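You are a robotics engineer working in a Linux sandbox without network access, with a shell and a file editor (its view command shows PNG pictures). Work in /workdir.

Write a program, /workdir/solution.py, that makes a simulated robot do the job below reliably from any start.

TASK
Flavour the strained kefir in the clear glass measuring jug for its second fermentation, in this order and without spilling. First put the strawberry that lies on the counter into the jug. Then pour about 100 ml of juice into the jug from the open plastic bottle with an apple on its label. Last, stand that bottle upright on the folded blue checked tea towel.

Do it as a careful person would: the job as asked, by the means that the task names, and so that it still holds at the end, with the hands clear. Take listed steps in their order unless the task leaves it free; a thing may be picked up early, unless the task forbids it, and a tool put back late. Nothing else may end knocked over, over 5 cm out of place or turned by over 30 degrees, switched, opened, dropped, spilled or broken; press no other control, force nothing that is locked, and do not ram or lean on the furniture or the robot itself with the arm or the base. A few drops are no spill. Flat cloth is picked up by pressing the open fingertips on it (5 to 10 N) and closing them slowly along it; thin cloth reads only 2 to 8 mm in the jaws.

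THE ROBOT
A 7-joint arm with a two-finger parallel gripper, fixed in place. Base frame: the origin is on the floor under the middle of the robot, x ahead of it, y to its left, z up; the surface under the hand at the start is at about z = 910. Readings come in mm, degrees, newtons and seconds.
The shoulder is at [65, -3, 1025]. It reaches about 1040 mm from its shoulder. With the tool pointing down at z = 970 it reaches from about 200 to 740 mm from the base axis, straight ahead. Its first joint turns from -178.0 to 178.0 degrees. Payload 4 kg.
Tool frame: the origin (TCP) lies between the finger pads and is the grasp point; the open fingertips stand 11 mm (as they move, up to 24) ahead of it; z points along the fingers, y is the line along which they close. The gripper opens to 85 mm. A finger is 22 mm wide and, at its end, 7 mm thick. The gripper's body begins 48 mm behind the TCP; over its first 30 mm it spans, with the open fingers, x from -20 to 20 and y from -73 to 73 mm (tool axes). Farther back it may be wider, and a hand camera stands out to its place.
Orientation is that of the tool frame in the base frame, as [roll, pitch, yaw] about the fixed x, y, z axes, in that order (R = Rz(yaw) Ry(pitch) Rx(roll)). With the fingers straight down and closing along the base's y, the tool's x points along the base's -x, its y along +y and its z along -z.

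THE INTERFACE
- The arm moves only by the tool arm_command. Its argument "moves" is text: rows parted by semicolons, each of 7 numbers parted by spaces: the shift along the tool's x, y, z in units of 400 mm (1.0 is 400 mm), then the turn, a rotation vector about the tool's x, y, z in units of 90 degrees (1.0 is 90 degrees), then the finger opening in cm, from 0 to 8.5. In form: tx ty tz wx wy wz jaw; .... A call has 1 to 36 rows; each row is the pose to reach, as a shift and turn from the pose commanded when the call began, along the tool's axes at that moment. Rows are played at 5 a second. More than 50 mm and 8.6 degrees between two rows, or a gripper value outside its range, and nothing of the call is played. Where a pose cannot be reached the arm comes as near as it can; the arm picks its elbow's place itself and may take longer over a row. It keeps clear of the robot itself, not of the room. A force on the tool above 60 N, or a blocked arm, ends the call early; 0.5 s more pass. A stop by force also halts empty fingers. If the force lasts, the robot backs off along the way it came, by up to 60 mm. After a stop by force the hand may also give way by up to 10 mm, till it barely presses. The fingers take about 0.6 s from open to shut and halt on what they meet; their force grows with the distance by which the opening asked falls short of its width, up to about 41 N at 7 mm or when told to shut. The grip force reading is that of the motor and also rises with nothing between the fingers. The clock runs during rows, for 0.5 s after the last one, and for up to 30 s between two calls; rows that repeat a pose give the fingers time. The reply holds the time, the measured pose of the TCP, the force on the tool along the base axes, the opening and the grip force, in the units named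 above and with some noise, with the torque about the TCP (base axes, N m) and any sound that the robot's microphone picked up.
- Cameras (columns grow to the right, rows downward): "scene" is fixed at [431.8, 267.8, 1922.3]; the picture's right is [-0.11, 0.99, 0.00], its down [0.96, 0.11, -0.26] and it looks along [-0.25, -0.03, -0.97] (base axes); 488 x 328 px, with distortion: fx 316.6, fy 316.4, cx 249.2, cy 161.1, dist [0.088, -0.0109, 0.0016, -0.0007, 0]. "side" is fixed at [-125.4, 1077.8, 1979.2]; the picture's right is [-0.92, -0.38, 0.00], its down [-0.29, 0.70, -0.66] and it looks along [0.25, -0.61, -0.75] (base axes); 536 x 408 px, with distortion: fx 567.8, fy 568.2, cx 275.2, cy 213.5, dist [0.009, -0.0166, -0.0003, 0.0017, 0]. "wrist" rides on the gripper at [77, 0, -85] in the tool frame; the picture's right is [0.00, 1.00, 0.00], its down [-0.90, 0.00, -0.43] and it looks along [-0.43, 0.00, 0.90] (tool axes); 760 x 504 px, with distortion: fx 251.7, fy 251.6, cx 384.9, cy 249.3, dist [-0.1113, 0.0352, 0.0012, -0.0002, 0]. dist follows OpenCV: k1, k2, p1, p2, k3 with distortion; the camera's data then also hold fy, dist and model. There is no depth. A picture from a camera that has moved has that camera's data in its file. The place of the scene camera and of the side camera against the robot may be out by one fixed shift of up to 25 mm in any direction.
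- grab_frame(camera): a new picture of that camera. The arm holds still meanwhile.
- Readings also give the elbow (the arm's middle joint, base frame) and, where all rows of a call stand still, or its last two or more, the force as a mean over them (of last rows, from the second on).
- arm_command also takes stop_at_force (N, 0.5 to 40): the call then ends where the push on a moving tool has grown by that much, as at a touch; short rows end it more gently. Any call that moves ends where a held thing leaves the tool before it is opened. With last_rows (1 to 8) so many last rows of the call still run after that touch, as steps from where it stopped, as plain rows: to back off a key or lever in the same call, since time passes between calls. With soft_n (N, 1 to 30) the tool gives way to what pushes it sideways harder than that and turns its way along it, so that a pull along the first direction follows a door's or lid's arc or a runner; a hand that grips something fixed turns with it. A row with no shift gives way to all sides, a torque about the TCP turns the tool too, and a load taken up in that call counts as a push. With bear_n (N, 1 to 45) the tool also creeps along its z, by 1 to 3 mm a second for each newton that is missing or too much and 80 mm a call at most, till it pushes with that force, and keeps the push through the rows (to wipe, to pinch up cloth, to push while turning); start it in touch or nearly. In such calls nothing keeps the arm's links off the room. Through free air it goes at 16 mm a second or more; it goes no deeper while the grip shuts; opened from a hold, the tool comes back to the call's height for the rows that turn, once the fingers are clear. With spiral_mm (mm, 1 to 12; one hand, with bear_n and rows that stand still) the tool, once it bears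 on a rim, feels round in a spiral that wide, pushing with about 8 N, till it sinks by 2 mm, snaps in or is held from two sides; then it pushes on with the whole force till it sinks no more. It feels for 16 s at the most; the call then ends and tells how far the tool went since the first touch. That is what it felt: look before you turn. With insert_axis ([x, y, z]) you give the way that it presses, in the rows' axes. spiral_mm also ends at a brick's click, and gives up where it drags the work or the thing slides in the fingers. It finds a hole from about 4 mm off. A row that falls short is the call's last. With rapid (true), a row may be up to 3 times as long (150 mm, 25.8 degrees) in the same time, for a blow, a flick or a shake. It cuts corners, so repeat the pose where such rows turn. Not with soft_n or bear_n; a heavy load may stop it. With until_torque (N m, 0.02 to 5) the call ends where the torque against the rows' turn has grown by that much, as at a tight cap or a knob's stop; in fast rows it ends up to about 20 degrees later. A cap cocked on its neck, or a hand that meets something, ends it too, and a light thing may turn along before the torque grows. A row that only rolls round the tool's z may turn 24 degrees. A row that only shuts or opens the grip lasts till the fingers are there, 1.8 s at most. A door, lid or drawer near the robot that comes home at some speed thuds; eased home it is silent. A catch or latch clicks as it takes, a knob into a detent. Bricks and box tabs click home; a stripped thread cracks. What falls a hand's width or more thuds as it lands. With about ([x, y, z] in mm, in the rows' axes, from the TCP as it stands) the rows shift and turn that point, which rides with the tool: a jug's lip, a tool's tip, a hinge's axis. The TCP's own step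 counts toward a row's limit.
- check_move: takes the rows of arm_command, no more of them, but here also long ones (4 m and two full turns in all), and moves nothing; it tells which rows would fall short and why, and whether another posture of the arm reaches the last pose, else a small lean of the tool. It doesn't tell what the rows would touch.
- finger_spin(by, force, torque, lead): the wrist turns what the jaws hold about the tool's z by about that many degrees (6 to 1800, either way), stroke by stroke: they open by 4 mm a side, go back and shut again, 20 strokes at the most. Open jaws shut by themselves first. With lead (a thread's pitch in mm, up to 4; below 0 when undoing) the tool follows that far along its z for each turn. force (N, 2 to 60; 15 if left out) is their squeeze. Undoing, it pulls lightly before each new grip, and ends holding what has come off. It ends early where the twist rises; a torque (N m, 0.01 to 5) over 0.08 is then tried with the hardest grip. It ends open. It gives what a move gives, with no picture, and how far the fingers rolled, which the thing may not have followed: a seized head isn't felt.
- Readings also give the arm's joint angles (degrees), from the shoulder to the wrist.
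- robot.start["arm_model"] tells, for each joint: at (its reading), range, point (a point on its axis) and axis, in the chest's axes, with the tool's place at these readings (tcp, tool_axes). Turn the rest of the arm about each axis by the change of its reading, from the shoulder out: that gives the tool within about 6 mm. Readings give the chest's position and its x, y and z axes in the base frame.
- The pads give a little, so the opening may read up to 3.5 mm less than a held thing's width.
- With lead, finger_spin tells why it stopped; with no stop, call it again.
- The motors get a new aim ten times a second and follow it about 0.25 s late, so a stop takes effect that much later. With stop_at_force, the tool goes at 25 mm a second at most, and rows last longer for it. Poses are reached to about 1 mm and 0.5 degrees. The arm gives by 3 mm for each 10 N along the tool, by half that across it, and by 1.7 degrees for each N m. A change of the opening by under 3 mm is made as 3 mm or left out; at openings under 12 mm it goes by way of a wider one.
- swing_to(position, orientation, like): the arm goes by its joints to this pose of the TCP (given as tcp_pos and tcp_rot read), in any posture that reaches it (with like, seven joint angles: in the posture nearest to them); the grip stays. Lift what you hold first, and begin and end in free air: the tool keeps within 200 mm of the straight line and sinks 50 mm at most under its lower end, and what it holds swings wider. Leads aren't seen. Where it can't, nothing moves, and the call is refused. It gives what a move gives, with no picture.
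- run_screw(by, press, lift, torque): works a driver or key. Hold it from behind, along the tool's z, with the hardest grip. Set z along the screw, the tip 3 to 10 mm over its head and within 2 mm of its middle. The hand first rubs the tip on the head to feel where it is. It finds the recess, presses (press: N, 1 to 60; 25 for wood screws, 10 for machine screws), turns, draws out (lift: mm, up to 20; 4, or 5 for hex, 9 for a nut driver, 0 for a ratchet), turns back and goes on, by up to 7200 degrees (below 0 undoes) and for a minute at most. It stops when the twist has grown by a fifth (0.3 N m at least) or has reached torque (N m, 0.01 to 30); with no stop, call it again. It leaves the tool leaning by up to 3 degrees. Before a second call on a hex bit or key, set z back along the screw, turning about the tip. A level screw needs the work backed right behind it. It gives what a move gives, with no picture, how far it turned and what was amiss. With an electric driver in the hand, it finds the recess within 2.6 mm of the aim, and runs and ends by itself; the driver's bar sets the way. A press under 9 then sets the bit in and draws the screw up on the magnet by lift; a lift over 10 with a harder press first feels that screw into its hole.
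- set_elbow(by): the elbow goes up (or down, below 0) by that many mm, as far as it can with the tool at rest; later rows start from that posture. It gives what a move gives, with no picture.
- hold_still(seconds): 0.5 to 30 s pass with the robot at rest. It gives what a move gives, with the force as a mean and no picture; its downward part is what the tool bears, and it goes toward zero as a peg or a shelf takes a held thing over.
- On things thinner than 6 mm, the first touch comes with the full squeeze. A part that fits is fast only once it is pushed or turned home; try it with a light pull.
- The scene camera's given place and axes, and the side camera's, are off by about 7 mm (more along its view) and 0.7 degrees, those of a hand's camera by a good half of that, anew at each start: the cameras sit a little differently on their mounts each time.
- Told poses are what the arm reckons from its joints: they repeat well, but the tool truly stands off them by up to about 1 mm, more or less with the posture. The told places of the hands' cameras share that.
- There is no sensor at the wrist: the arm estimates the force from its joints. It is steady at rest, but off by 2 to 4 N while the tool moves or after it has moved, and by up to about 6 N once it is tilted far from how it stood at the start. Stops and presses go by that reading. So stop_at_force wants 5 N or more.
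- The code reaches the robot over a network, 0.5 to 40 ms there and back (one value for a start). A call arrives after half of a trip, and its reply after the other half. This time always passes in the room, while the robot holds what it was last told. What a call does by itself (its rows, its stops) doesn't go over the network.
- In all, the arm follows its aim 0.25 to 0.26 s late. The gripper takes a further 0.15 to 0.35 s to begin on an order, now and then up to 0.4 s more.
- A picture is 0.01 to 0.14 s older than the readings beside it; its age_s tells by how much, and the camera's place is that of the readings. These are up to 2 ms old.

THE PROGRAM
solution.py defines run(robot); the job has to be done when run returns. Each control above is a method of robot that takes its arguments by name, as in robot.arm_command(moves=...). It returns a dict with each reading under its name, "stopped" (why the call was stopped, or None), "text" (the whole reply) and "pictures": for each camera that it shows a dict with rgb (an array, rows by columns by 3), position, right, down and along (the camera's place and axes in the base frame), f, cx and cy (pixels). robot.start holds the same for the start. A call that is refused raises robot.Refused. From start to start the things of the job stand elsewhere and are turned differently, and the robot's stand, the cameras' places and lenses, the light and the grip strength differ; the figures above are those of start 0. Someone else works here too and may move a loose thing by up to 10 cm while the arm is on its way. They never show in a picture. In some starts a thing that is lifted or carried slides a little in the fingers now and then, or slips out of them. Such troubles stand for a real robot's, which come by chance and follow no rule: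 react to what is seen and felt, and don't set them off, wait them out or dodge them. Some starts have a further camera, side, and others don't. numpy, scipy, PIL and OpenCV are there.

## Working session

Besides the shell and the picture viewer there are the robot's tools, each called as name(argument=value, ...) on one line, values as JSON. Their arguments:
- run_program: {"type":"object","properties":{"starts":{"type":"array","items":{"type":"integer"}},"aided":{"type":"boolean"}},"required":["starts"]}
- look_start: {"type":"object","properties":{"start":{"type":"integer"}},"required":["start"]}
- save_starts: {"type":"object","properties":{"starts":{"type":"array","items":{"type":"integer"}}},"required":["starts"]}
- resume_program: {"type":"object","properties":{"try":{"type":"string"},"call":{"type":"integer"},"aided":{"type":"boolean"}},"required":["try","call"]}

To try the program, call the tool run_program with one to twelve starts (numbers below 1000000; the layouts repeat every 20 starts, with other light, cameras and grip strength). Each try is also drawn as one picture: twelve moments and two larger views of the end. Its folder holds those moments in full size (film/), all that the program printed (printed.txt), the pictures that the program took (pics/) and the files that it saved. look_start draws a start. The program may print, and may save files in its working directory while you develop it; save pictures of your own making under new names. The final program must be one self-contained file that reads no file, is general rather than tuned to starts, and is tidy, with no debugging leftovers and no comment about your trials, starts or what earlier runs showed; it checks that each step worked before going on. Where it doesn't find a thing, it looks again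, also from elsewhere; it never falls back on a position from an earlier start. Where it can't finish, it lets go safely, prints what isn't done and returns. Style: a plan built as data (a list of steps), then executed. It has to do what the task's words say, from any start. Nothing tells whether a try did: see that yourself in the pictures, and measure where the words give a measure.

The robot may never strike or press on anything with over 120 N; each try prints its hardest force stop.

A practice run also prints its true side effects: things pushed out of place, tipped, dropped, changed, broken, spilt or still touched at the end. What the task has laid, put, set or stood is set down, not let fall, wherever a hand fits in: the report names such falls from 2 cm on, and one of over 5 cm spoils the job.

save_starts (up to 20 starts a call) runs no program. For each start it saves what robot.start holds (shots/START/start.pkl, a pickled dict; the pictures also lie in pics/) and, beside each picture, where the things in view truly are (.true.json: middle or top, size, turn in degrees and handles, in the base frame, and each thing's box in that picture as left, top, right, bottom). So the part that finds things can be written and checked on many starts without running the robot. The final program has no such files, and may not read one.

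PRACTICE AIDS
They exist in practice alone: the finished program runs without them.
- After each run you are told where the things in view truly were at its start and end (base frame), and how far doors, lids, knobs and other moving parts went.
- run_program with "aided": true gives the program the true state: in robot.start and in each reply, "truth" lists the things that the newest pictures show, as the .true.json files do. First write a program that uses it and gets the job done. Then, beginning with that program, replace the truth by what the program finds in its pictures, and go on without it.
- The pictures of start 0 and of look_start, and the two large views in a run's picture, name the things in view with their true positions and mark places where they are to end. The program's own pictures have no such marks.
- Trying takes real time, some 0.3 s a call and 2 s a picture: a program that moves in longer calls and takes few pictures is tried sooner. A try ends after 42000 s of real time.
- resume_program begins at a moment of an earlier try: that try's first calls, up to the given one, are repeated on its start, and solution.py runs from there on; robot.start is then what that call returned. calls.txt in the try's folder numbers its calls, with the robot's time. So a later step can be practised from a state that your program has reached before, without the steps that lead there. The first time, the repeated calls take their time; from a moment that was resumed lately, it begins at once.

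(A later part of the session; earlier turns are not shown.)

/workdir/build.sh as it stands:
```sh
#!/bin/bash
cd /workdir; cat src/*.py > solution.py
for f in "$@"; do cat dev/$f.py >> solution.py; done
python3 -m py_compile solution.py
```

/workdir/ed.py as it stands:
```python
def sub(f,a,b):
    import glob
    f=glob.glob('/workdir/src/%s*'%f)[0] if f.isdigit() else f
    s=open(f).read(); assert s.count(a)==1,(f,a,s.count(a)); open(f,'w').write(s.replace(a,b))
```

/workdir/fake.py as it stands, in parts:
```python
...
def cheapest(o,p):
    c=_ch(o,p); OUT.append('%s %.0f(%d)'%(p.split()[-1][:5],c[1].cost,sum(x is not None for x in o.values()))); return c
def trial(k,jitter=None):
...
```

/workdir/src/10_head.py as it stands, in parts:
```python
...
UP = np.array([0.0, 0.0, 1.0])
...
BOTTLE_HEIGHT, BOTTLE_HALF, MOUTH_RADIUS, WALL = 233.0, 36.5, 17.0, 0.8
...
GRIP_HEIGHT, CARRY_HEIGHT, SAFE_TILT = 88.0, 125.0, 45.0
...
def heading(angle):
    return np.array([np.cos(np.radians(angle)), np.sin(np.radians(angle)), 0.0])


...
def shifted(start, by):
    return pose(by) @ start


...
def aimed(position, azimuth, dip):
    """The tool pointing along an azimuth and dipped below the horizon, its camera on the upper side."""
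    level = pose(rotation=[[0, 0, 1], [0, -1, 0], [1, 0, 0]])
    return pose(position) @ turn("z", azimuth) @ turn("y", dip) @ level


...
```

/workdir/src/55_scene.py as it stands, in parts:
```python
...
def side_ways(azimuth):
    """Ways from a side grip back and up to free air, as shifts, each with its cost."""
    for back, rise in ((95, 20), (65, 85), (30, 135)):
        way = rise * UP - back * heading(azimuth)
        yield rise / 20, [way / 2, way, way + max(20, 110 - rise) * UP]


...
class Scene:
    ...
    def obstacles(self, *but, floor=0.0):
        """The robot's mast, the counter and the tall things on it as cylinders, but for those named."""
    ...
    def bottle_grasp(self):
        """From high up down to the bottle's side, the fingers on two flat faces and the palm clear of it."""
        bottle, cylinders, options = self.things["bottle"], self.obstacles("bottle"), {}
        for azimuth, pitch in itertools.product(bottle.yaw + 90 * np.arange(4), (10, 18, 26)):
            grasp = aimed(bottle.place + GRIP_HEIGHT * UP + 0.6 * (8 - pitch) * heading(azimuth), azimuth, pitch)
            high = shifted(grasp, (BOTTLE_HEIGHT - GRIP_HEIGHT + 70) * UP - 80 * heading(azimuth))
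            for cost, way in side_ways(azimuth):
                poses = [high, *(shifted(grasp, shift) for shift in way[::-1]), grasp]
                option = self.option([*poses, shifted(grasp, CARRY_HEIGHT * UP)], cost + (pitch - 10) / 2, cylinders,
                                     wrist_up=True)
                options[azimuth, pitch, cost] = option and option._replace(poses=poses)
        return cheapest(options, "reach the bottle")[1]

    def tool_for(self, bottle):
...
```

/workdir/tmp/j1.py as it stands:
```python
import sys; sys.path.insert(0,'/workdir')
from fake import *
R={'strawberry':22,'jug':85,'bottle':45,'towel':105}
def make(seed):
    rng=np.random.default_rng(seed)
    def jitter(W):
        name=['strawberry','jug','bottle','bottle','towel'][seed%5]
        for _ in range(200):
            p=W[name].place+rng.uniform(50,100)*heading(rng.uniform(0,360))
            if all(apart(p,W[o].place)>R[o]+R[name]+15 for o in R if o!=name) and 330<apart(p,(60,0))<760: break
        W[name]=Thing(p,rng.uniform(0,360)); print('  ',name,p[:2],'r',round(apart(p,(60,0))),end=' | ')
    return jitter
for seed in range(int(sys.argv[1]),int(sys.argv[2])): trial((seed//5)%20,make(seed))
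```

```bash
cd /workdir && cat src/45_hold* src/50_gauge* && cat dev/spy.py dev/fault.py && cat brief.sh && cat ed.py && ls runs
```

```text
# ---------------------------------------------------------------- the bottle in the hand

WALL_HEIGHTS = np.arange(40, 195, 0.25)


def on_wall(view, image, bottle, spread, side=0.0):
    """An image's values on the bottle's far wall, or on that of another side: a row for each height."""
    ways = np.array([heading(side + angle) for angle in np.linspace(-spread, spread, 25)])
    return view.sample(image, carry(bottle, bottle_wall(WALL_HEIGHTS[:, None, None], ways)))[0]


def rises(values, below, above):
    """At each height of the wall, the mean over some mm above it less the mean over some mm below it."""
    below, above, at = int(4 * below), int(4 * above), np.arange(len(values))
    sums = np.cumsum(values[np.clip(np.arange(-below, len(values) + above), 0, at[-1])], axis=0)
    return (sums[at + below + above] - sums[at + below]) / above - (sums[at + below] - sums[at]) / below


def juice_edge(view, bottle):
    """The height on the far wall where the dark red juice ends against the inside of the label, or None."""
    red, warm, light = (np.median(on_wall(view, image, bottle, 27), axis=1)
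                        for image in (view.red, view.warm, view.light))
    ending = -rises(ramp(red, -0.02, 0.15), 30, 15)
    ending += (WALL_HEIGHTS < LABEL_TOP) * rises(ramp(light - warm - np.median(light[:200]), 0.3, 0.8), 30, 5)
    edge = rises(light - warm, 3, 3) * (np.abs(WALL_HEIGHTS - WALL_HEIGHTS[np.argmax(ending)]) < 6)
    return WALL_HEIGHTS[np.argmax(edge)] if ending.max() > 0.4 and edge.max() > 0.25 else None


def far_label_edge(view, bottle, juice):
    """The height on the far wall, above the juice, where the cool white of the label ends, or None."""
    edge = np.quantile(rises(on_wall(view, view.warm, bottle, 60), 2, 2), 0.35, axis=1)
    edge = np.minimum(edge, 0.06 + 0.2 * edge) - 0.001 * np.abs(WALL_HEIGHTS - LABEL_TOP)
    edge *= (WALL_HEIGHTS > juice + 5) & (WALL_HEIGHTS < LABEL_TOP + 4)
    return WALL_HEIGHTS[np.argmax(edge)] if edge.max() > 0.03 else None


def near_label_edge(view, bottle):
    """The height on the near wall where the label ends, or None. It is less exact, but shows in a full bottle too."""
    edge = np.median(rises(on_wall(view, view.warm, bottle, 40, side=180), 3, 3), axis=1)
    edge *= (WALL_HEIGHTS > GRIP_HEIGHT) & (WALL_HEIGHTS < LABEL_TOP + 7)
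    return WALL_HEIGHTS[np.argmax(edge)] if edge.max() > 0.13 else None


class Hold:
    """How the bottle sits in the fingers, and how high the juice stands in it where that is under the label's top."""

    def __init__(self, tool, bottle):
        self.pose, self.level = np.linalg.inv(tool) @ bottle, None

    def follow(self, view, tool):
        """If the bottle is upright, reads the level and tells by the label's top how far the bottle has slid."""
        bottle = tool @ self.pose
        if bottle[2, 2] < 0.99:
            return
        juice, near = juice_edge(view, bottle), near_label_edge(view, bottle)
        far = juice and far_label_edge(view, bottle, juice)
        if far and near and abs(far - near) > 7 and far - juice < 18:
            far = None
        slide = LABEL_TOP - (far or near or LABEL_TOP)
        self.pose, self.level = self.pose @ pose(-slide * UP), far and juice + slide

    def is_firm(self):
        """Whether the pads still lie on the flat faces, near the bottle's middle of mass."""
        return np.linalg.inv(self.pose)[2, 3] < GRIP_HEIGHT + 25

    @property
    def content(self):
        return self.level and bottle_room(0, self.level - BOTTLE_HEIGHT)


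# ---------------------------------------------------------------- measuring the juice

def bottle_room(tilt, head=0.0):
    """How much the bottle holds at a tilt, with the juice standing by a head over its lip."""
    y, z = np.meshgrid(np.arange(-35.5, 36), np.arange(3.5, BOTTLE_HEIGHT))
    half, power = bottle_shape(z)
    width = 2 * (half - WALL) * np.maximum(1 - np.abs(y / (half - WALL)) ** power, 0) ** (1 / power)
    over_lip = (z - BOTTLE_HEIGHT) * np.cos(np.radians(tilt)) - (y - MOUTH_RADIUS) * np.sin(np.radians(tilt))
    return float((width * np.clip(head - over_lip + 0.5, 0, 1)).sum() / 1000)


TILTS = np.arange(96.0, 55.0, -1.0)
ROOMS = np.array([bottle_room(tilt) for tilt in TILTS])


def tilt_for(room):
    """The tilt at which the bottle holds no more than this."""
    return float(np.interp(room, ROOMS, TILTS))


class Gauge:
    """Reckons how much juice has left the bottle.

    It follows many guesses at the bottle's first content by the law of flow over a weir, and trusts those that
    match the weight lost while the arm stands still. Each move shifts the force reading, so it starts a new count.
    """

    def __init__(self, content, doubt, tilt, clock):
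        self.first = np.arange(150.0, 820.0, 2.0)
        self.left = self.first.copy()
        self.misfit = 1.5 * np.log1p(((self.first - content) / doubt) ** 2)
        self.clock, self.tilt, self.force, self.tares = clock, tilt, np.zeros(3), []

    def outflow(self, seconds):
        """What runs out in the coming seconds, for each guess."""
        room = bottle_room(self.tilt)
        excess, area = np.maximum(self.left - room, 0), (bottle_room(self.tilt, 4) - room) / 4
        return excess - excess / (1 + WEIR / area ** 2 * excess * seconds)

    def advance(self, clock):
        self.left, self.clock = self.left - self.outflow(clock - self.clock), clock

    def moved(self, clock, tilt):
        """Takes note of a move that has just ended in a tilt."""
        self.advance(max(self.clock, clock - 0.35))
        self.tilt, self.tares = tilt, []

    def weigh(self, clock, force):
        """Takes the mean force of the last half second. One that has jumped sideways has shifted, as after a move."""
        self.advance(clock - 0.25)
        earlier = self.tares if apart(force, self.force) < 0.09 else []
        tare = force[2] * ML_PER_NEWTON + self.left
        if earlier:
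            self.misfit += 2.5 * np.log1p(((tare - np.mean(earlier, axis=0)) / 4) ** 2)
        self.force, self.tares = force, [*earlier, tare]

    def expected(self, values):
        return float(np.average(values, weights=np.exp(self.misfit.min() - self.misfit)))

    def volume(self, later):
        """What will have run out some seconds from now."""
        return self.expected(self.first - self.left + self.outflow(later))

    def sluggish(self):
        return len(self.tares) > 2 and self.expected(self.outflow(1.0)) < 3.0
import json,inspect,traceback,time
STATE={}; LOG=[]
NAMES={'strawberry':'strawberry','jug':'glass measuring jug','bottle':'apple juice bottle','towel':'folded tea towel'}
def _r(v): return [round(float(x),1) for x in v]
def true_thing(name):
    t=STATE['truth'].get(NAMES[name])
    if not t: return None
    p=np.array(t['centre'],float); p[2]=910
    if name=='jug': p-=16*heading(t['yaw'])
    return Thing(p,t['yaw'])
class Spy:
    def __init__(s,r):
        s._r=r; s.start=r.start; s.Refused=r.Refused; s.n=0; s.last=r.start; STATE['truth']={}; s.seen(r.start)
    def seen(s,rep):
        for t in rep.get('truth',[]) or []:
            o=STATE['truth'].get(t['name']); job=STATE.get('job')
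            if o and t['name'] in NAMES.values() and np.linalg.norm(np.subtract(o['centre'],t['centre']))>2.5 and not (job and NAMES.get(job.carried)==t['name']):
                print('   TRUTH',t['name'],o['centre'],'->',t['centre'],t['yaw'],t['tilt'])
            STATE['truth'][t['name']]=t
    def __getattr__(s,name):
        f=getattr(s._r,name)
        def call(**kw):
            who=[x.function for x in inspect.stack(0)[1:10] if x.function not in('<lambda>','<genexpr>','<listcomp>','<module>','call','run','play','move','must_move','swing','look','go','w')][:3]
            try: rep=f(**kw)
            except s._r.Refused as e:
                print('REFUSED',name,who,e); raise
            s.n+=1; s.seen(rep); job=STATE.get('job')
            if name=='grab_frame':
                LOG.append(dict(n=s.n,cam=kw['camera'],who=who,tcp=s.last['tcp_pos'],rot=s.last['tcp_rot'],jaw=job.arm.jaw,held=job.hold and job.hold.pose.tolist(),carried=job.carried,poured=job.poured,
                    truth={k:v for k,v in STATE['truth'].items()},now=[t['name'] for t in rep.get('truth',[]) or []]))
                json.dump(LOG,open('log.json','w')); print(s.n,'PIC',len(LOG)-1,*who)
            elif 'tcp_pos' in rep:
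                s.last=rep
                extra=[l for l in rep['text'].split('\n') if not l.startswith(('chest','elbow','joint','tcp_','clock','wrist_force','mean force','moment','grip'))]
                print(s.n,name[:5],'/'.join(who),'t',rep['clock'],rep['tcp_pos'],'F',rep.get('mean force',rep['wrist_force']),'w',rep['gripper_width'],rep['grip_force'],'q',[round(v) for v in rep['joint angles']],*extra)
            return rep
        return call
def _after(cls,fn,g):
    f=getattr(cls,fn)
    def w(self,*a,**k):
        out=f(self,*a,**k); g(self,out,*a,**k); return out
    setattr(cls,fn,w)
def _found(job,ok,name,*a,**k):
    t=true_thing(name); f=job.things.get(name)
    if not ok: print('   SEE',name,'NONE')
    else: print('   SEE',name,_r(f.place),f.yaw and round(f.yaw),*(('err',_r((f.place-t.place)[:2]),f.yaw and round(wrap(f.yaw-t.yaw))) if t else ()))
def _held(h,out,view,tool):
    t=STATE['truth'].get(NAMES['bottle']); B=tool@h.pose
    print('   HOLD',_r(h.pose[:3,3]),'level',h.level and round(h.level,1),h.level and round(h.content),*(('err',_r(carry(np.linalg.inv(B),t['centre'])-116.5*UP),'tilt',round(np.degrees(np.arccos(min(1,B[2,2])))),t['tilt']) if t else ()))
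_after(Job,'__init__',lambda job,o,r: STATE.update(job=job))
_after(Job,'spot',_found); _after(Job,'search',lambda j,ok,name,views,p: len(views)>1 and _found(j,ok,name))
_after(Hold,'follow',_held)
_after(Job,'meter',lambda j,o,st,g: print('   GAUGE %.1f first %.0f tilt %.1f'%(j.poured,g.expected(g.first),g.tilt),st))
_after(Job,'pour',lambda j,o: print('   poured %.1f'%j.poured,'left',j.hold.content and round(j.hold.content)))
_after(Gauge,'weigh',lambda g,o,c,f: print('      g t %.1f tilt %.2f vol %.1f first %.0f flow %.1f'%(c,g.tilt,g.volume(0),g.expected(g.first),g.expected(g.outflow(1.)))))
_cal=calibrate
def calibrate(rig,views):
    _cal(rig,views); print('   RIG',_r(rig.mount[:3,3]),_r(Rotation.from_matrix(rig.mount[:3,:3]).as_rotvec(degrees=True)),round(rig.counter,1),rig.hue)
_run=run
def run(robot):
    t=time.process_time()
    try: _run(Spy(robot))
    except Exception: print(traceback.format_exc())
    print('CPU',time.process_time()-t)
    print('\n'*3+' '*3000)

# ---- fault injection (dev only)
_rng=np.random.default_rng(int(time.time()*1000)%100000); _done=set()
def _shift(job,name,key):
    if key in _done or name not in job.things: return
    _done.add(key); t=job.things[name]; R={'strawberry':22,'jug':85,'bottle':45,'towel':105}
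    for _ in range(300):
        p=t.place+_rng.uniform(55,100)*heading(_rng.uniform(0,360))
        if all(apart(p,o.place)>R[k]+R[name]+25 for k,o in job.things.items() if k!=name and not (k=='strawberry' and job.berry_in_jug)) and 380<apart(p,(60,0))<720: break
    job.things[name]=Thing(p,t.yaw+_rng.uniform(-25,25)); print('FAULT',key,_r(p-t.place))
def _before(cls,fn,g):
    f=getattr(cls,fn)
    def w(self,*a,**k):
        g(self,*a,**k); return f(self,*a,**k)
    setattr(cls,fn,w)
_before(Job,'berry_grasp',lambda j:_shift(j,'strawberry','berry'))
_before(Job,'berry_release',lambda j:_shift(j,'jug','jug1'))
_before(Job,'bottle_grasp',lambda j:_shift(j,'bottle','bottle'))
_before(Job,'pouring_stance',lambda j,t:_shift(j,'jug','jug2'))
_before(Job,'setting_down',lambda j,p:j.poured and _shift(j,'towel','towel'))
def _drop(job):
    if job.carried=='strawberry' and 'drop' not in _done:
        _done.add('drop'); a=job.arm; a.move(shifted(a.aim,[15,10,_rng.uniform(40,90)])); print('FAULT drop')
        a.set_jaw(45); a.set_jaw(BERRY_GRIP)

#!/bin/bash
# short digest of a dev run
for d in "$@"; do echo "== $d"; grep -vE "^[0-9]+ (swing|hold_|arm_c|PIC)|^ *(g t|TRUTH straw|SEE|HOLD|RIG|REFUSED swing)" $d/printed.txt | grep -v '^ *$' | sed 's/^ *//' | cut -c1-170; grep -E "stopped|out of reach|sound|thud" $d/printed.txt | sed -E 's/ q \[[^]]*\]//' | cut -c1-150; done
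def sub(f,a,b):
    import glob
    f=glob.glob('/workdir/src/%s*'%f)[0] if f.isdigit() else f
    s=open(f).read(); assert s.count(a)==1,(f,a,s.count(a)); open(f,'w').write(s.replace(a,b))
002_start1
003_start9
004_start9
005_start9
006_start9
007_start7
008_start0
008_start16
008_start8
009_start8
010_start0
010_start16
010_start8
011_start1
011_start9
012_start1
013_start1
014_start1
014_start16
014_start8
014_start9
015_start9
016_start1
017_start9
018_start1
019_start1
020_start1
021_start16
021_start2
022_start2
023_start10
023_start11
023_start12
023_start3
023_start4
023_start5
023_start6
023_start7
024_start3
025_start3
026_start10
026_start12
026_start13
026_start14
026_start15
026_start17
026_start18
026_start19
026_start28
026_start29
027_start13
027_start20
027_start21
027_start28
027_start36
027_start47
027_start58
027_start65
028_start13
028_start31
028_start33
028_start36
028_start37
028_start56
029_start22
029_start24
029_start26
029_start27
```

```bash
cd /workdir && python3 - <<'E'
from ed import sub
sub('55','''        """From high up down to the bottle's side, the fingers on two flat faces and the palm clear of it."""
        bottle, cylinders, options = self.things["bottle"], self.obstacles("bottle"), {}
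        for azimuth, pitch in itertools.product(bottle.yaw + 90 * np.arange(4), (10, 18, 26)):
            grasp = aimed(bottle.place + GRIP_HEIGHT * UP + 0.6 * (8 - pitch) * heading(azimuth), azimuth, pitch)
            high = shifted(grasp, (BOTTLE_HEIGHT - GRIP_HEIGHT + 70) * UP - 80 * heading(azimuth))
            for cost, way in side_ways(azimuth):
                poses = [high, *(shifted(grasp, shift) for shift in way[::-1]), grasp]
                option = self.option([*poses, shifted(grasp, CARRY_HEIGHT * UP)], cost + (pitch - 10) / 2, cylinders,
                                     wrist_up=True)
                options[azimuth, pitch, cost] = option and option._replace(poses=poses)
        return cheapest(options, "reach the bottle")[1]
''','''        """From above the bottle down to its side, the fingers on two flat faces and the palm clear of it."""
        bottle, cylinders, options = self.things["bottle"], self.obstacles("bottle"), {}
        for azimuth, pitch in itertools.product(bottle.yaw + 90 * np.arange(4), (10, 18, 26)):
            ahead, top = heading(azimuth), bottle.place + BOTTLE_HEIGHT * UP
            grasp = aimed(bottle.place + GRIP_HEIGHT * UP + 0.6 * (8 - pitch) * ahead, azimuth, pitch)
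            hovers = {0: [aimed(top + 40 * UP - 30 * ahead, azimuth, 35)],
                      1: [aimed(top + 70 * UP - 80 * ahead, azimuth, pitch)], 25: []}
            for (cost, way), (extra, hover) in itertools.product(side_ways(azimuth), hovers.items()):
                poses = [*hover, *(shifted(grasp, shift) for shift in way[::-1]), grasp]
                option = self.option([*poses, shifted(grasp, CARRY_HEIGHT * UP)], cost + extra + (pitch - 10) / 2,
                                     cylinders, wrist_up=True)
                options[azimuth, pitch, cost, extra] = option and option._replace(poses=poses)
        return cheapest(options, "reach the bottle")[1]
''')
sub('fake.py',"OUT.append('%s %.0f(%d)'%(p.split()[-1][:5],c[1].cost,sum(x is not None for x in o.values())))","OUT.append('%s %.0f(%d)'%(p.split()[-1][:5],c[1].cost,sum(x is not None for x in o.values()))+(str(np.round(c[0][1:])) if p=='reach the bottle' else ''))")
E
time python3 fake.py
```

```text
0 t=139 cpu=2.7 m=16 ml=107 REF0 straw 2(36) straw 9(78) jug 2(96) bottl 5(18) bottl 10(42)[10.  1.  0.] pour 6(7) down 15(11) bottl 0(6) down 16(11) Done: 99
1 t=135 cpu=3.0 m=14 ml=106 REF0 straw 10(36) straw 2(89) jug 1(99) bottl 10(30) bottl 22(42)[18.  4.  0.] pour 7(10) down 11(16) bottl 5(7) down 5(15) Done: 100
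2 t=128 cpu=2.8 m=13 ml=109 REF0 straw 3(33) straw 2(174) jug 2(83) bottl 10(26) bottl 15(17)[10.  7.  1.] pour 6(16) down 7(17) bottl 0(5) down 9(9) Done: 100
3 t=127 cpu=2.8 m=14 ml=107 REF0 straw 2(29) straw 24(51) jug 1(99) bottl 2(29) bottl 5(54)[10.  1.  0.] pour 7(10) down 14(9) bottl 0(6) down 16(9) Done: 99
4 t=130 cpu=2.8 m=10 ml=107 REF0 straw 2(39) straw 1(124) jug 1(74) bottl 2(30) bottl 22(36)[26.  4.  0.] pour 6(16) down 5(12) bottl 0(7) down 6(12) Done: 100
5 t=131 cpu=2.6 m=13 ml=109 REF0 straw 1(40) straw 3(137) jug 1(93) bottl 10(30) bottl 14(36)[18.  4.  0.] pour 7(14) down 29(11) bottl 9(3) down 12(11) Done: 100
6 t=133 cpu=2.5 m=12 ml=108 REF0 straw 2(38) straw 20(54) jug 1(99) bottl 11(23) bottl 6(42)[10.  1.  0.] pour 6(7) down 11(11) bottl 0(6) down 13(11) Done: 100
7 t=131 cpu=3.0 m=17 ml=105 REF0 straw 2(40) straw 1(142) jug 1(83) bottl 2(29) bottl 9(54)[18.  1.  0.] pour 6(17) down 5(14) bottl 0(7) down 5(14) Done: 98
8 t=124 cpu=2.6 m=14 ml=111 REF0 straw 47(20) straw 68(5) jug 1(94) bottl 10(24) bottl 6(48)[10.  1.  0.] pour 6(11) down 5(18) bottl 0(6) down 6(11) Done: 99
9 t=129 cpu=2.5 m=16 ml=106 REF0 straw 31(23) straw 75(5) jug 2(73) bottl 2(29) bottl 47(18)[26.  1.  0.] pour 6(18) down 4(12) bottl 0(10) down 5(17) Done: 99
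10 t=130 cpu=3.1 m=12 ml=106 REF1 straw 2(36) straw 22(89) jug 17(23) bottl 2(29) bottl 5(51)[10.  1.  0.] pour 5(18) down 4(16) bottl 0(7) down 5(15) Done: 99
11 t=126 cpu=2.9 m=15 ml=109 REF0 straw 31(25) straw 54(4) jug 1(88) bottl 12(24) bottl 20(36)[26.  4.  0.] pour 7(16) down 9(18) bottl 5(9) down 5(18) Done: 99
12 t=134 cpu=3.1 m=10 ml=108 REF0 straw 3(36) straw 1(144) jug 6(70) bottl 9(29) bottl 5(54)[10.  1.  0.] pour 5(16) down 4(13) bottl 0(8) down 5(13) Done: 99
13 t=135 cpu=3.0 m=17 ml=106 REF0 straw 1(34) straw 2(146) jug 4(69) bottl 2(29) bottl 5(54)[10.  1.  0.] pour 8(9) down 26(3) bottl 0(6) down 7(8) Done: 99
14 t=119 cpu=2.7 m=17 ml=110 REF0 straw 2(40) straw 5(111) jug 1(81) bottl 2(29) bottl 7(26)[10.  4.  1.] pour 6(16) down 11(8) bottl 3(6) down 5(8) Done: 100
15 t=133 cpu=2.6 m=7 ml=106 REF0 straw 11(32) straw 3(100) jug 17(23) bottl 2(23) bottl 35(16)[18.  4.  0.] pour 15(17) down 5(15) bottl 0(6) down 6(12) Done: 99
16 t=126 cpu=2.2 m=4 ml=107 REF0 straw 3(30) straw 2(118) jug 1(85) bottl 2(27) bottl 81(6)[26.  4.  0.] pour 7(15) down 5(12) bottl 0(7) down 6(12) Done: 100
17 t=126 cpu=2.5 m=5 ml=109 REF0 straw 2(42) straw 2(157) jug 1(92) bottl 3(29) bottl 6(54)[10.  1.  1.] pour 6(10) down 33(2) bottl 0(5) down 34(2) Done: 99
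18 t=125 cpu=3.0 m=9 ml=106 REF0 straw 2(30) straw 40(21) jug 14(28) bottl 2(29) bottl 8(39)[10.  4.  1.] pour 5(18) down 5(13) bottl 0(6) down 6(13) Done: 99
19 t=125 cpu=2.4 m=17 ml=108 REF0 straw 10(40) straw 34(34) jug 1(91) bottl 3(29) bottl 9(42)[10.  4.  0.] pour 6(10) down 9(12) bottl 0(6) down 10(12) Done: 100
real	0m55.430s
user	0m55.232s
sys	0m0.227s
```

```bash
cd /workdir && ./build.sh spy fault && (python3 tmp/j1.py 0 100 > tmp/j1.out 2>&1 &)
```

```text
(no output)
```

run_program(starts=[22,35,41,76], aided=true)

```text
start 22: the program ran to its end; ended at 232 s after 150 calls; force stops 0; side effects: none; picture: runs/030_start22/film.png
truly, at the start (base frame, mm): strawberry middle [381.0, -1.0, 925.0], turned 106.0 degrees; glass measuring jug middle [610.0, -92.0, 958.0], turned -66.0 degrees; apple juice bottle middle [513.0, -448.0, 1026.0], turned 41.0 degrees; folded tea towel middle [439.0, 194.0, 918.0], turned -116.0 degrees
truly, at the end (base frame, mm): strawberry middle [608.0, -46.0, 961.0], turned -173.0 degrees; glass measuring jug middle [610.0, -92.0, 958.0], turned -66.0 degrees; apple juice bottle middle [438.0, 197.0, 1043.0], turned 65.0 degrees; folded tea towel middle [439.0, 194.0, 918.0], turned -116.0 degrees
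truly, parts that move: kitchen scale tare button slides from 0 (shut) to 2 (open) mm: -0 at the start, -0 to -0 on the way, -0 at the end

start 35: the program ran to its end; ended at 324 s after 194 calls; force stops 0; side effects: none; picture: runs/030_start35/film.png
truly, at the start (base frame, mm): strawberry middle [529.0, 238.0, 925.0], turned -125.0 degrees; glass measuring jug middle [429.0, 554.0, 958.0], turned 147.0 degrees; apple juice bottle middle [540.0, 92.0, 1026.0], turned 4.0 degrees; folded tea towel middle [351.0, 299.0, 918.0], turned 133.0 degrees
truly, at the end (base frame, mm): strawberry middle [445.0, 572.0, 960.0], turned -147.0 degrees; glass measuring jug middle [429.0, 554.0, 958.0], turned 147.0 degrees; apple juice bottle middle [350.0, 298.0, 1043.0], turned 7.0 degrees; folded tea towel middle [351.0, 299.0, 918.0], turned 133.0 degrees
truly, parts that move: kitchen scale tare button slides from 0 (shut) to 2 (open) mm: -0 at the start, -0 to -0 on the way, -0 at the end

start 41: the program ran to its end; ended at 272 s after 165 calls; force stops 0; side effects: none; picture: runs/030_start41/film.png
truly, at the start (base frame, mm): strawberry middle [600.0, 177.0, 925.0], turned 17.0 degrees; glass measuring jug middle [412.0, 259.0, 958.0], turned 77.0 degrees; apple juice bottle middle [604.0, -57.0, 1026.0], turned 8.0 degrees; folded tea towel middle [202.0, 540.0, 918.0], turned 85.0 degrees
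truly, at the end (base frame, mm): strawberry middle [384.0, 241.0, 961.0], turned 89.0 degrees; glass measuring jug middle [412.0, 259.0, 958.0], turned 77.0 degrees; apple juice bottle middle [204.0, 543.0, 1043.0], turned -159.0 degrees; folded tea towel middle [202.0, 540.0, 918.0], turned 85.0 degrees; small glass bowl middle [325.0, 707.0, 939.0], turned -45.0 degrees; kitchen scale tare button middle [174.0, 741.0, 929.0], slid to -0.0 (shut 0.0, open 2.0); white plastic strainer middle [531.0, 663.0, 919.0], turned -45.0 degrees
truly, parts that move: right unit drawer slides from 0 (shut) to 475 (open) mm: 0 at the start, 0 to 0 on the way, 0 at the end; kitchen scale tare button slides from 0 (shut) to 2 (open) mm: -0 at the start, -0 to -0 on the way, -0 at the end; top left unit drawer slides from 0 (shut) to 475 (open) mm: 0 at the start, 0 to 0 on the way, 0 at the end; dial turns from 0 (shut) to 355 (open) degrees: 0 at the start, 0 to 0 on the way, 0 at the end

start 76: the program ran to its end; ended at 233 s after 149 calls; force stops 0; side effects: none; picture: runs/030_start76/film.png
truly, at the start (base frame, mm): strawberry middle [316.0, 248.0, 925.0], turned -147.0 degrees; glass measuring jug middle [519.0, 298.0, 958.0], turned 44.0 degrees; apple juice bottle middle [561.0, 125.0, 1026.0], turned -62.0 degrees; folded tea towel middle [232.0, 359.0, 918.0], turned -32.0 degrees
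truly, at the end (base frame, mm): strawberry middle [507.0, 317.0, 960.0], turned -165.0 degrees; glass measuring jug middle [519.0, 298.0, 958.0], turned 44.0 degrees; apple juice bottle middle [232.0, 362.0, 1043.0], turned 30.0 degrees; folded tea towel middle [232.0, 358.0, 918.0], turned -32.0 degrees
truly, parts that move: left middle cupboard door turns from 0 (shut) to 108 (open) degrees: 0 at the start, 0 to 0 on the way, 0 at the end; kitchen scale tare button slides from 0 (shut) to 2 (open) mm: -0 at the start, -0 to -0 on the way, -0 at the end
```

```bash
cd /workdir && ./brief.sh runs/030_start* && grep -vc Done tmp/j1.out; grep -v 'Done' tmp/j1.out | cut -c1-300; wc -l tmp/j1.out
```

```text
== runs/030_start22
FAULT berry [63.3, -64.1, 0.0]
Trying to pick up the strawberry: the strawberry did not show at its place.
FAULT jug1 [-81.5, 19.4, 0.0]
Trying to put the strawberry into the jug: the jug did not show at its place.
FAULT bottle [-28.6, 59.9, 0.0]
Trying to pick up the bottle: the bottle did not show at its place.
FAULT jug2 [16.9, 55.7, 0.0]
Trying to pour the juice: the jug has been moved.
GAUGE 101.4 first 652 tilt 79.4 Stance(azimuth=-37.985205325980104, side=-1)
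FAULT towel [32.2, -89.3, 0.0]
Trying to stand the bottle on the towel: the towel has been moved.
Done: the strawberry and about 101 ml of juice are in the jug, and the bottle stands on the towel.
CPU 20.56258948
140 arm_c set_down/stand_bottle/_run_code t 213.6 [436.8, 196.9, 1014.9] F [0.3, 2.2, -1.0] w 67.5 24.2 stopped in row 15: the force on the tool chang
== runs/030_start35
FAULT berry [39.7, 40.0, 0.0]
Trying to pick up the strawberry: the strawberry did not show at its place.
FAULT jug1 [-50.5, 37.7, 0.0]
Trying to put the strawberry into the jug: the jug did not show at its place.
FAULT bottle [-82.5, 33.5, 0.0]
Trying to pick up the bottle: the bottle did not show at its place.
Trying to pick up the bottle: the bottle did not show at its place.
FAULT jug2 [-57.5, 19.2, 0.0]
Trying to pour the juice: the jug is no longer where it was.
Trying to find the things: no free way for the arm.
GAUGE 99.4 first 659 tilt 79.2 Stance(azimuth=69.86904813675717, side=1)
FAULT towel [55.2, -41.4, 0.0]
Trying to stand the bottle on the towel: the towel has been moved.
Done: the strawberry and about 99 ml of juice are in the jug, and the bottle stands on the towel.
CPU 27.658643954
108 arm_c set_down/put_back/survey t 186.4 [539.1, 84.5, 998.5] F [-0.7, -1.1, -0.5] w 67.2 28.1 stopped in row 14: the force on the tool changed by a
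190 arm_c set_down/stand_bottle/_run_code t 316.3 [350.5, 294.4, 1014.6] F [-0.6, 0.6, -3.9] w 67.2 28.0 stopped in row 15: the force on the tool chan
== runs/030_start41
FAULT berry [95.4, -15.3, 0.0]
Trying to pick up the strawberry: the strawberry did not show at its place.
FAULT jug1 [80.6, 36.5, 0.0]
Trying to put the strawberry into the jug: the jug did not show at its place.
FAULT bottle [86.0, -20.7, 0.0]
Trying to pick up the bottle: the bottle did not show at its place.
Trying to pick up the bottle: the bottle did not show at its place.
FAULT jug2 [56.0, 48.5, 0.0]
Trying to pour the juice: the jug has been moved.
GAUGE 101.5 first 686 tilt 78.6 Stance(azimuth=-9.940594568298529, side=-1)
FAULT towel [-23.8, 57.7, 0.0]
Trying to stand the bottle on the towel: the towel has been moved.
Done: the strawberry and about 102 ml of juice are in the jug, and the bottle stands on the towel.
CPU 23.519244515
160 arm_c set_down/stand_bottle/_run_code t 263.6 [208.0, 535.2, 1015.3] F [2.2, -0.8, -2.8] w 66.8 26.0 stopped in row 15: the force on the tool chan
== runs/030_start76
FAULT berry [55.5, 35.2, 0.0]
Trying to pick up the strawberry: the strawberry did not show at its place.
FAULT jug1 [15.2, 67.8, 0.0]
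Trying to put the strawberry into the jug: the jug did not show at its place.
FAULT bottle [49.9, -56.6, 0.0]
Trying to pick up the bottle: the bottle did not show at its place.
Trying to pick up the bottle: the bottle did not show at its place.
FAULT jug2 [51.9, 66.0, 0.0]
Trying to pour the juice: the jug has been moved.
GAUGE 99.1 first 653 tilt 79.3 Stance(azimuth=62.61198326706531, side=1)
FAULT towel [-64.0, 50.9, 0.0]
Trying to stand the bottle on the towel: the towel has been moved.
Done: the strawberry and about 99 ml of juice are in the jug, and the bottle stands on the towel.
CPU 22.116007605
144 arm_c set_down/stand_bottle/_run_code t 225.5 [239.1, 349.1, 1040.2] F [1.0, 0.9, -1.2] w 67.5 21.8 stopped in row 14: the force on the tool chang
0
100 tmp/j1.out
```

```bash
cd /workdir && for s in 35 41 76; do echo == $s; awk '/FAULT bottle/,/FAULT jug2/' runs/030_start$s/printed.txt | grep -vE "swing|hold_" | sed -E 's/ F \[[^]]*\]//' | cut -c1-150 | head -45; done
```

```text
== 35
FAULT bottle [-82.5, 33.5, 0.0]
58 arm_c approach/take_bottle/_run_code t 93.1 [446.6, 96.5, 1183.0] w 85.3 0.2 q [-17, 3, 9, 102, 125, -86, -74]
59 PIC 16 approach take_bottle _run_code
   SEE bottle NONE
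63 PIC 17 locate approach take_bottle
   SEE bottle [540.3, 90.8, 910.1] 2 err [0.3, -1.2] -2
Trying to pick up the bottle: the bottle did not show at its place.
64 arm_c set_jaw/recover/_run_code t 103.4 [318.2, 80.4, 1184.1] w 85.3 0.1 q [16, -41, 0, 123, -1, 49, 2]
65 arm_c set_jaw/take_bottle/_run_code t 104.2 [318.2, 80.4, 1184.2] w 85.3 0.0 q [16, -41, 0, 123, -1, 49, 2]
67 PIC 18 locate take_bottle _run_code
   SEE bottle [539.5, 90.8, 910.1] 4 err [-0.5, -1.2] 0
71 arm_c approach/take_bottle/_run_code t 116.6 [541.9, 61.2, 1183.1] w 85.3 0.1 q [-20, 32, 2, 62, 128, -108, -71]
72 PIC 19 approach take_bottle _run_code
   SEE bottle NONE
76 PIC 20 locate approach take_bottle
   SEE bottle [539.5, 90.7, 910.1] 5 err [-0.5, -1.3] 1
Trying to pick up the bottle: the bottle did not show at its place.
77 arm_c set_jaw/recover/_run_code t 127.8 [396.8, 64.0, 1184.0] w 85.3 0.1 q [10, -29, 0, 120, -1, 40, 2]
78 arm_c set_jaw/take_bottle/_run_code t 128.6 [396.7, 63.9, 1184.1] w 85.3 0.2 q [10, -29, 0, 120, -1, 40, 2]
80 PIC 21 locate take_bottle _run_code
   SEE bottle [539.6, 90.5, 910.1] 5 err [-0.4, -1.5] 1
84 arm_c approach/take_bottle/_run_code t 140.6 [542.1, 60.5, 1182.7] w 85.3 0.0 q [-20, 32, 1, 61, 128, -109, -71]
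85 arm_c approach/take_bottle/_run_code t 142.7 [545.6, 19.8, 1108.3] w 85.3 0.1 q [-30, 44, -3, 70, 123, -109, -56]
86 PIC 22 approach take_bottle _run_code
   SEE bottle [540.6, 90.9, 910.1] -2 err [0.6, -1.1] -6
87 arm_c approach/take_bottle/_run_code t 144.2 [546.4, 19.9, 1082.5] w 85.3 0.1 q [-30, 45, -3, 72, 124, -108, -53]
88 PIC 23 approach take_bottle _run_code
   SEE bottle [540.5, 90.3, 910.1] -3 err [0.5, -1.7] -7
89 arm_c approach/take_bottle/_run_code t 146.1 [543.3, 51.8, 1040.6] w 85.3 0.2 q [-27, 46, -3, 78, 124, -101, -47]
90 PIC 24 approach take_bottle _run_code
   SEE bottle [541.4, 90.1, 910.1] -3 err [1.4, -1.9] -7
91 arm_c approach/take_bottle/_run_code t 148.0 [541.7, 84.5, 997.6] w 85.3 0.0 q [-24, 48, -3, 84, 123, -95, -42]
92 arm_c set_jaw/take_bottle/_run_code t 150.2 [541.4, 83.9, 998.5] w 67.6 29.0 q [-24, 48, -3, 84, 123, -95, -43]
93 PIC 25 take_bottle _run_code _run_module_as_main
   HOLD [-80.3, -0.1, 32.6] level None None err [2.9, -0.4, -2.6] tilt 0 0
94 arm_c take_bottle/_run_code/_run_module_as_main t 151.3 [541.9, 84.4, 1008.2] w 67.2 28.5 q [-24, 48, -3, 83, 123, -96, -44]
95 arm_c take_bottle/_run_code/_run_module_as_main t 153.5 [541.8, 84.1, 1121.4] w 67.2 28.3 q [-25, 39, -4, 76, 120, -104, -57]
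96 PIC 26 take_bottle _run_code _run_module_as_main
   HOLD [-81.0, -0.1, 32.8] level None None err [2.7, 0.1, -1.7] tilt 0 0
FAULT jug2 [-57.5, 19.2, 0.0]
== 41
FAULT bottle [86.0, -20.7, 0.0]
60 arm_c approach/take_bottle/_run_code t 94.3 [661.8, -87.4, 1183.2] w 84.8 0.1 q [-23, 13, 4, 90, 125, -47, -105]
61 PIC 17 approach take_bottle _run_code
   SEE bottle NONE
65 PIC 18 locate approach take_bottle
   SEE bottle NONE
69 PIC 19 locate approach take_bottle
   SEE bottle [603.6, -57.1, 910.1] 12 err [-0.4, -0.1] 4
Trying to pick up the bottle: the bottle did not show at its place.
70 arm_c set_jaw/recover/_run_code t 111.4 [521.7, -148.6, 1243.9] w 84.8 0.2 q [-41, 4, 4, 86, -47, 74, 75]
71 arm_c set_jaw/take_bottle/_run_code t 112.1 [521.8, -148.6, 1243.9] w 84.8 0.1 q [-41, 4, 4, 86, -47, 74, 75]
78 PIC 20 locate take_bottle _run_code
   SEE bottle [603.5, -55.8, 910.1] 10 err [-0.5, 1.2] 2
84 arm_c approach/take_bottle/_run_code t 140.0 [598.0, -25.9, 1183.3] w 84.8 0.1 q [23, 33, -2, 61, -125, -100, 79]
85 PIC 21 approach take_bottle _run_code
   SEE bottle NONE
91 PIC 22 locate approach take_bottle
   SEE bottle [603.9, -56.1, 910.1] 10 err [-0.1, 0.9] 2
Trying to pick up the bottle: the bottle did not show at its place.
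92 arm_c set_jaw/recover/_run_code t 154.4 [478.9, 19.0, 1184.0] w 84.8 0.2 q [29, -7, -3, 107, 48, 62, -79]
93 arm_c set_jaw/take_bottle/_run_code t 155.1 [478.9, 19.0, 1184.1] w 84.8 0.1 q [29, -7, -3, 107, 48, 62, -79]
95 PIC 23 locate take_bottle _run_code
   SEE bottle [603.9, -56.3, 910.1] 12 err [-0.1, 0.7] 4
101 arm_c approach/take_bottle/_run_code t 170.5 [598.0, -27.2, 1183.2] w 84.8 0.1 q [23, 32, -2, 63, -125, -98, 79]
102 arm_c approach/take_bottle/_run_code t 172.6 [589.7, 13.4, 1108.2] w 84.8 0.0 q [33, 41, 1, 75, -116, -100, 58]
103 PIC 24 approach take_bottle _run_code
   SEE bottle [603.4, -55.1, 910.1] 12 err [-0.6, 1.9] 4
104 arm_c approach/take_bottle/_run_code t 174.1 [589.2, 15.0, 1083.0] w 84.8 0.3 q [34, 43, 2, 77, -117, -98, 55]
105 PIC 25 approach take_bottle _run_code
   SEE bottle [603.1, -54.7, 910.1] 12 err [-0.9, 2.3] 4
106 arm_c approach/take_bottle/_run_code t 176.0 [595.2, -17.2, 1040.8] w 84.8 0.2 q [31, 45, 2, 82, -116, -92, 50]
107 PIC 26 approach take_bottle _run_code
   SEE bottle [602.8, -55.2, 910.1] 12 err [-1.2, 1.8] 4
108 arm_c approach/take_bottle/_run_code t 177.9 [601.4, -50.1, 998.2] w 84.8 0.0 q [28, 47, 3, 86, -114, -86, 45]
109 arm_c set_jaw/take_bottle/_run_code t 180.0 [602.0, -49.2, 998.8] w 66.8 26.3 q [28, 47, 3, 86, -114, -86, 45]
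110 PIC 27 take_bottle _run_code _run_module_as_main
   HOLD [-80.2, 0.5, 32.2] level None None err [2.8, -0.8, -2.1] tilt 0 0
111 arm_c take_bottle/_run_code/_run_module_as_main t 181.1 [601.3, -49.6, 1007.6] w 66.8 25.8 q [28, 46, 3, 86, -115, -87, 47]
112 arm_c take_bottle/_run_code/_run_module_as_main t 183.3 [602.2, -48.7, 1121.1] w 66.8 25.6 q [28, 38, 3, 79, -114, -93, 60]
113 PIC 28 take_bottle _run_code _run_module_as_main
   HOLD [-82.1, 0.5, 32.9] level None None err [2.2, -0.9, -0.4] tilt 0 0
FAULT jug2 [56.0, 48.5, 0.0]
== 76
FAULT bottle [49.9, -56.6, 0.0]
57 arm_c approach/take_bottle/_run_code t 87.5 [584.4, 54.1, 1183.1] w 84.6 0.0 q [-5, 0, 6, 106, 126, -39, -109]
58 PIC 16 approach take_bottle _run_code
   SEE bottle NONE
62 PIC 17 locate approach take_bottle
   SEE jug [507.0, 285.8, 910.0] 0.0 err [-0.5, -1.1] 0.0
   SEE bottle [561.3, 124.6, 910.0] 29 err [0.3, -0.4] 91
Trying to pick up the bottle: the bottle did not show at its place.
63 arm_c set_jaw/recover/_run_code t 97.7 [467.0, 50.1, 1183.7] w 84.6 0.1 q [6, -19, 0, 115, 0, 34, 0]
64 arm_c set_jaw/take_bottle/_run_code t 98.4 [467.0, 50.1, 1183.7] w 84.6 0.0 q [6, -19, 0, 115, 0, 34, 0]
66 PIC 18 locate take_bottle _run_code
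   SEE jug [509.4, 287.8, 910.0] 0.0 err [1.9, 0.9] 0.0
   SEE bottle [561.8, 124.6, 910.0] 26 err [0.8, -0.4] 88
70 arm_c approach/take_bottle/_run_code t 109.9 [535.3, 111.7, 1183.1] w 84.6 0.1 q [-3, -8, -3, 113, 134, -31, -123]
71 PIC 19 approach take_bottle _run_code
   SEE bottle NONE
75 PIC 20 locate approach take_bottle
   SEE jug [509.3, 286.7, 910.0] 0.0 err [1.8, -0.2] 0.0
   SEE bottle [561.6, 124.4, 910.0] 27 err [0.6, -0.6] 89
Trying to pick up the bottle: the bottle did not show at its place.
76 arm_c set_jaw/recover/_run_code t 120.4 [420.8, 89.5, 1184.5] w 84.6 0.1 q [13, -25, 0, 118, 0, 37, 1]
77 arm_c set_jaw/take_bottle/_run_code t 121.1 [420.7, 89.5, 1184.5] w 84.6 0.1 q [13, -25, 0, 118, 0, 37, 1]
79 PIC 21 locate take_bottle _run_code
   SEE jug [509.1, 286.8, 910.0] 0.0 err [1.6, -0.1] 0.0
   SEE bottle [561.5, 124.4, 910.0] 27 err [0.5, -0.6] 89
83 arm_c approach/take_bottle/_run_code t 132.3 [534.7, 111.0, 1182.7] w 84.6 0.1 q [-3, -8, -2, 113, 134, -32, -122]
84 arm_c approach/take_bottle/_run_code t 134.4 [493.6, 90.5, 1108.2] w 84.6 0.0 q [7, -8, 15, 137, 78, -30, -57]
85 PIC 22 approach take_bottle _run_code
   SEE bottle [561.3, 123.8, 910.0] 26 err [0.3, -1.2] 88
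86 arm_c approach/take_bottle/_run_code t 135.8 [493.3, 89.1, 1083.4] w 84.6 0.0 q [6, -5, 15, 140, 69, -34, -46]
87 PIC 23 approach take_bottle _run_code
   SEE bottle [560.9, 123.9, 910.0] 28 err [-0.1, -1.1] 90
88 arm_c approach/take_bottle/_run_code t 137.8 [522.5, 104.0, 1040.5] w 84.6 0.0 q [7, 6, 14, 142, 51, -40, -28]
89 PIC 24 approach take_bottle _run_code
   SEE bottle [560.6, 123.3, 910.0] 28 err [-0.4, -1.7] 90
90 arm_c approach/take_bottle/_run_code t 139.6 [550.8, 118.4, 997.7] w 84.6 0.1 q [10, 18, 14, 141, 40, -48, -19]
91 arm_c set_jaw/take_bottle/_run_code t 141.1 [550.8, 118.8, 999.1] w 67.5 22.5 q [10, 17, 14, 141, 40, -48, -19]
92 PIC 25 take_bottle _run_code _run_module_as_main
   HOLD [-70.3, 0.1, 46.0] level None None err [2.4, -0.8, -5.3] tilt 0 0
93 arm_c take_bottle/_run_code/_run_module_as_main t 142.2 [550.9, 118.8, 1006.2] w 67.5 21.6 q [10, 16, 13, 140, 41, -46, -21]
94 arm_c take_bottle/_run_code/_run_module_as_main t 144.3 [551.4, 118.5, 1118.7] w 67.5 20.9 q [8, -1, 9, 129, 71, -26, -56]
95 PIC 26 take_bottle _run_code _run_module_as_main
   HOLD [-76.4, 0.1, 48.9] level None None err [2.1, -0.2, -2.2] tilt 0 1
FAULT jug2 [51.9, 66.0, 0.0]
```

```bash
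cd /workdir && awk '/FAULT jug2/,/GAUGE/' runs/030_start35/printed.txt | grep -vE "hold_|  g t" | sed -E 's/ F \[[^]]*\]//' | cut -c1-190 | head -60; cat tmp/v.py
```

```text
FAULT jug2 [-57.5, 19.2, 0.0]
97 arm_c carry_to/peek/pour t 161.1 [410.8, 455.2, 1120.7] w 67.6 28.6 q [86, 11, 18, 117, -81, -32, 108]
98 PIC 27 peek pour _run_code
   HOLD [-81.0, -0.1, 32.8] level None None err [2.6, -0.1, -1.7] tilt 46 46
   SEE jug NONE
99 arm_c carry_to/peek/pour t 167.5 [438.3, 381.3, 1119.8] w 67.6 29.1 q [28, 2, -16, 127, 6, -14, 45]
100 PIC 28 peek pour _run_code
   HOLD [-81.0, -0.1, 32.8] level None None err [2.2, 0.6, -1.4] tilt 46 46
   SEE jug NONE
101 arm_c carry_to/peek/pour t 173.7 [528.5, 382.1, 1120.0] w 67.6 28.7 q [1, 20, -21, 105, 98, -41, -17]
102 PIC 29 peek pour _run_code
   HOLD [-81.0, -0.1, 32.8] level None None err [3.2, 0.3, -1.7] tilt 46 46
   SEE jug NONE
Trying to pour the juice: the jug is no longer where it was.
104 arm_c carry_to/set_down/put_back t 180.9 [538.8, 84.4, 1121.8] w 67.2 29.0 q [-32, 22, -6, 107, 107, -79, -53]
105 PIC 30 set_down put_back survey
   HOLD [-80.7, -0.1, 32.7] level None None err [2.9, 0.6, -1.4] tilt 0 0
106 arm_c set_down/put_back/survey t 182.9 [538.4, 84.5, 1026.5] w 67.2 28.9 q [-32, 32, -6, 113, 104, -74, -36]
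107 PIC 31 set_down put_back survey
   HOLD [-81.9, -0.1, 33.1] level None None err [3.0, 0.3, -0.8] tilt 0 0
108 arm_c set_down/put_back/survey t 186.4 [539.1, 84.5, 998.5] w 67.2 28.1 q [-32, 36, -6, 114, 103, -72, -32] stopped in row 14: the force on the tool changed by as much as was asked; the 
109 arm_c set_jaw/set_down/put_back t 188.1 [538.8, 84.5, 998.8] w 85.3 0.1 q [-32, 36, -6, 114, 103, -73, -32]
110 arm_c leave/set_down/put_back t 191.5 [499.2, -2.3, 1108.6] w 85.3 0.1 q [-42, 25, -2, 105, 114, -90, -48]
Trying to find the things: no free way for the arm.
111 arm_c set_jaw/recover/_run_code t 192.2 [499.1, -2.2, 1108.1] w 85.3 0.1 q [-42, 25, -2, 105, 114, -90, -47]
112 swing travel/travel/survey t 195.3 [689.5, -280.3, 1224.3] w 85.3 0.0 q [-42, 21, 0, 92, 85, -42, -35]
113 swing travel/travel/survey t 198.4 [587.2, -519.3, 1354.8] w 85.3 0.0 q [-42, 17, 1, 78, 51, 5, -17]
114 swing travel/travel/survey t 201.5 [430.3, -519.8, 1328.6] w 85.3 0.1 q [-45, 13, -1, 65, 29, 53, -12]
115 swing travel/travel/survey t 204.6 [368.9, -308.8, 1304.2] w 85.3 0.0 q [-48, 9, -4, 52, 1, 100, -1]
116 PIC 32 survey _run_code _run_module_as_main
117 swing travel/travel/survey t 206.6 [470.7, -149.1, 1303.9] w 85.3 0.2 q [-21, 9, -1, 52, 0, 101, 0]
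118 PIC 33 survey _run_code _run_module_as_main
119 swing travel/travel/survey t 208.4 [495.0, 38.7, 1303.8] w 85.3 0.1 q [5, 8, -1, 52, 1, 100, 0]
120 PIC 34 survey _run_code _run_module_as_main
121 swing travel/travel/survey t 210.5 [438.2, 219.3, 1304.6] w 85.3 0.1 q [29, 9, -1, 52, 0, 101, 0]
122 PIC 35 survey _run_code _run_module_as_main
123 swing travel/travel/survey t 212.4 [310.6, 358.6, 1303.8] w 85.3 0.0 q [55, 9, 0, 52, 0, 101, 0]
124 PIC 36 survey _run_code _run_module_as_main
   SEE jug [441.6, 542.4, 910.1] 0.0 err [-0.8, -2.9] 0.0
125 arm_c set_jaw/take_bottle/_run_code t 215.0 [310.8, 358.4, 1303.8] w 85.3 0.1 q [55, 9, 0, 52, 0, 101, 0]
126 swing travel/travel/locate t 217.4 [399.4, 219.6, 1260.6] w 85.3 0.0 q [32, -10, 0, 86, -1, 70, 1]
127 swing travel/travel/locate t 219.6 [398.6, 63.5, 1183.8] w 85.3 0.1 q [10, -29, 0, 120, -1, 40, 1]
128 PIC 37 locate take_bottle _run_code
   SEE bottle [541.6, 90.9, 910.1] -22 err [-1.4, -1.1] 4
129 swing travel/travel/approach t 223.3 [577.3, -8.9, 1381.3] w 85.3 0.1 q [-1, -14, 1, 110, 33, -1, -17]
130 swing travel/travel/approach t 226.5 [632.0, 80.8, 1385.8] w 85.3 0.0 q [-9, 0, 4, 99, 83, -43, -52]
131 swing travel/travel/approach t 229.3 [529.8, 62.4, 1183.2] w 85.3 0.0 q [-24, 14, 2, 89, 124, -85, -78]
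132 arm_c approach/take_bottle/_run_code t 230.1 [529.9, 62.9, 1183.2] w 85.3 0.2 q [-24, 14, 2, 89, 124, -85, -78]
133 arm_c approach/take_bottle/_run_code t 232.4 [504.4, 2.3, 1108.0] w 85.3 0.0 q [-39, 30, 2, 106, 110, -96, -41]
134 PIC 38 approach take_bottle _run_code
   SEE bottle [542.2, 89.9, 910.1] -28 err [-0.8, -2.1] -2
135 arm_c approach/take_bottle/_run_code t 234.8 [505.2, 0.9, 1018.0] w 85.3 0.1 q [-40, 41, 2, 109, 110, -91, -28]
136 PIC 39 approach take_bottle _run_code
   SEE bottle [542.8, 87.7, 910.1] -28 err [-0.2, -4.3] -2
137 arm_c approach/take_bottle/_run_code t 236.5 [523.9, 42.8, 1007.8] w 85.3 0.1 q [-35, 41, -1, 111, 106, -86, -27]
138 PIC 40 approach take_bottle _run_code
   SEE bottle [541.6, 91.5, 910.1] -28 err [-1.4, -0.5] -2
139 arm_c approach/take_bottle/_run_code t 238.5 [541.1, 90.8, 997.8] w 85.3 0.2 q [-30, 42, -3, 113, 100, -81, -25]
140 arm_c set_jaw/take_bottle/_run_code t 239.9 [541.2, 90.1, 998.2] w 68.0 22.8 q [-30, 42, -3, 113, 100, -81, -25]
141 PIC 41 take_bottle _run_code _run_module_as_main
import sys; sys.path.insert(0,'/workdir')
from lab import *
ims=[]
for a in sys.argv[2:]:
    d,ii=a.split(':'); r=runs(d)[0]
    for i in map(int,ii.split(',')):
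        v=r.view(i); im=v.rgb[:,:,::-1].copy(); cv2.putText(im,v.name,(3,18),0,.6,(0,255,255),2); ims.append(im)
c=int(sys.argv[1]); cv2.imwrite('tmp/a.png',mont(ims,c,min(760,1600//c)))
```

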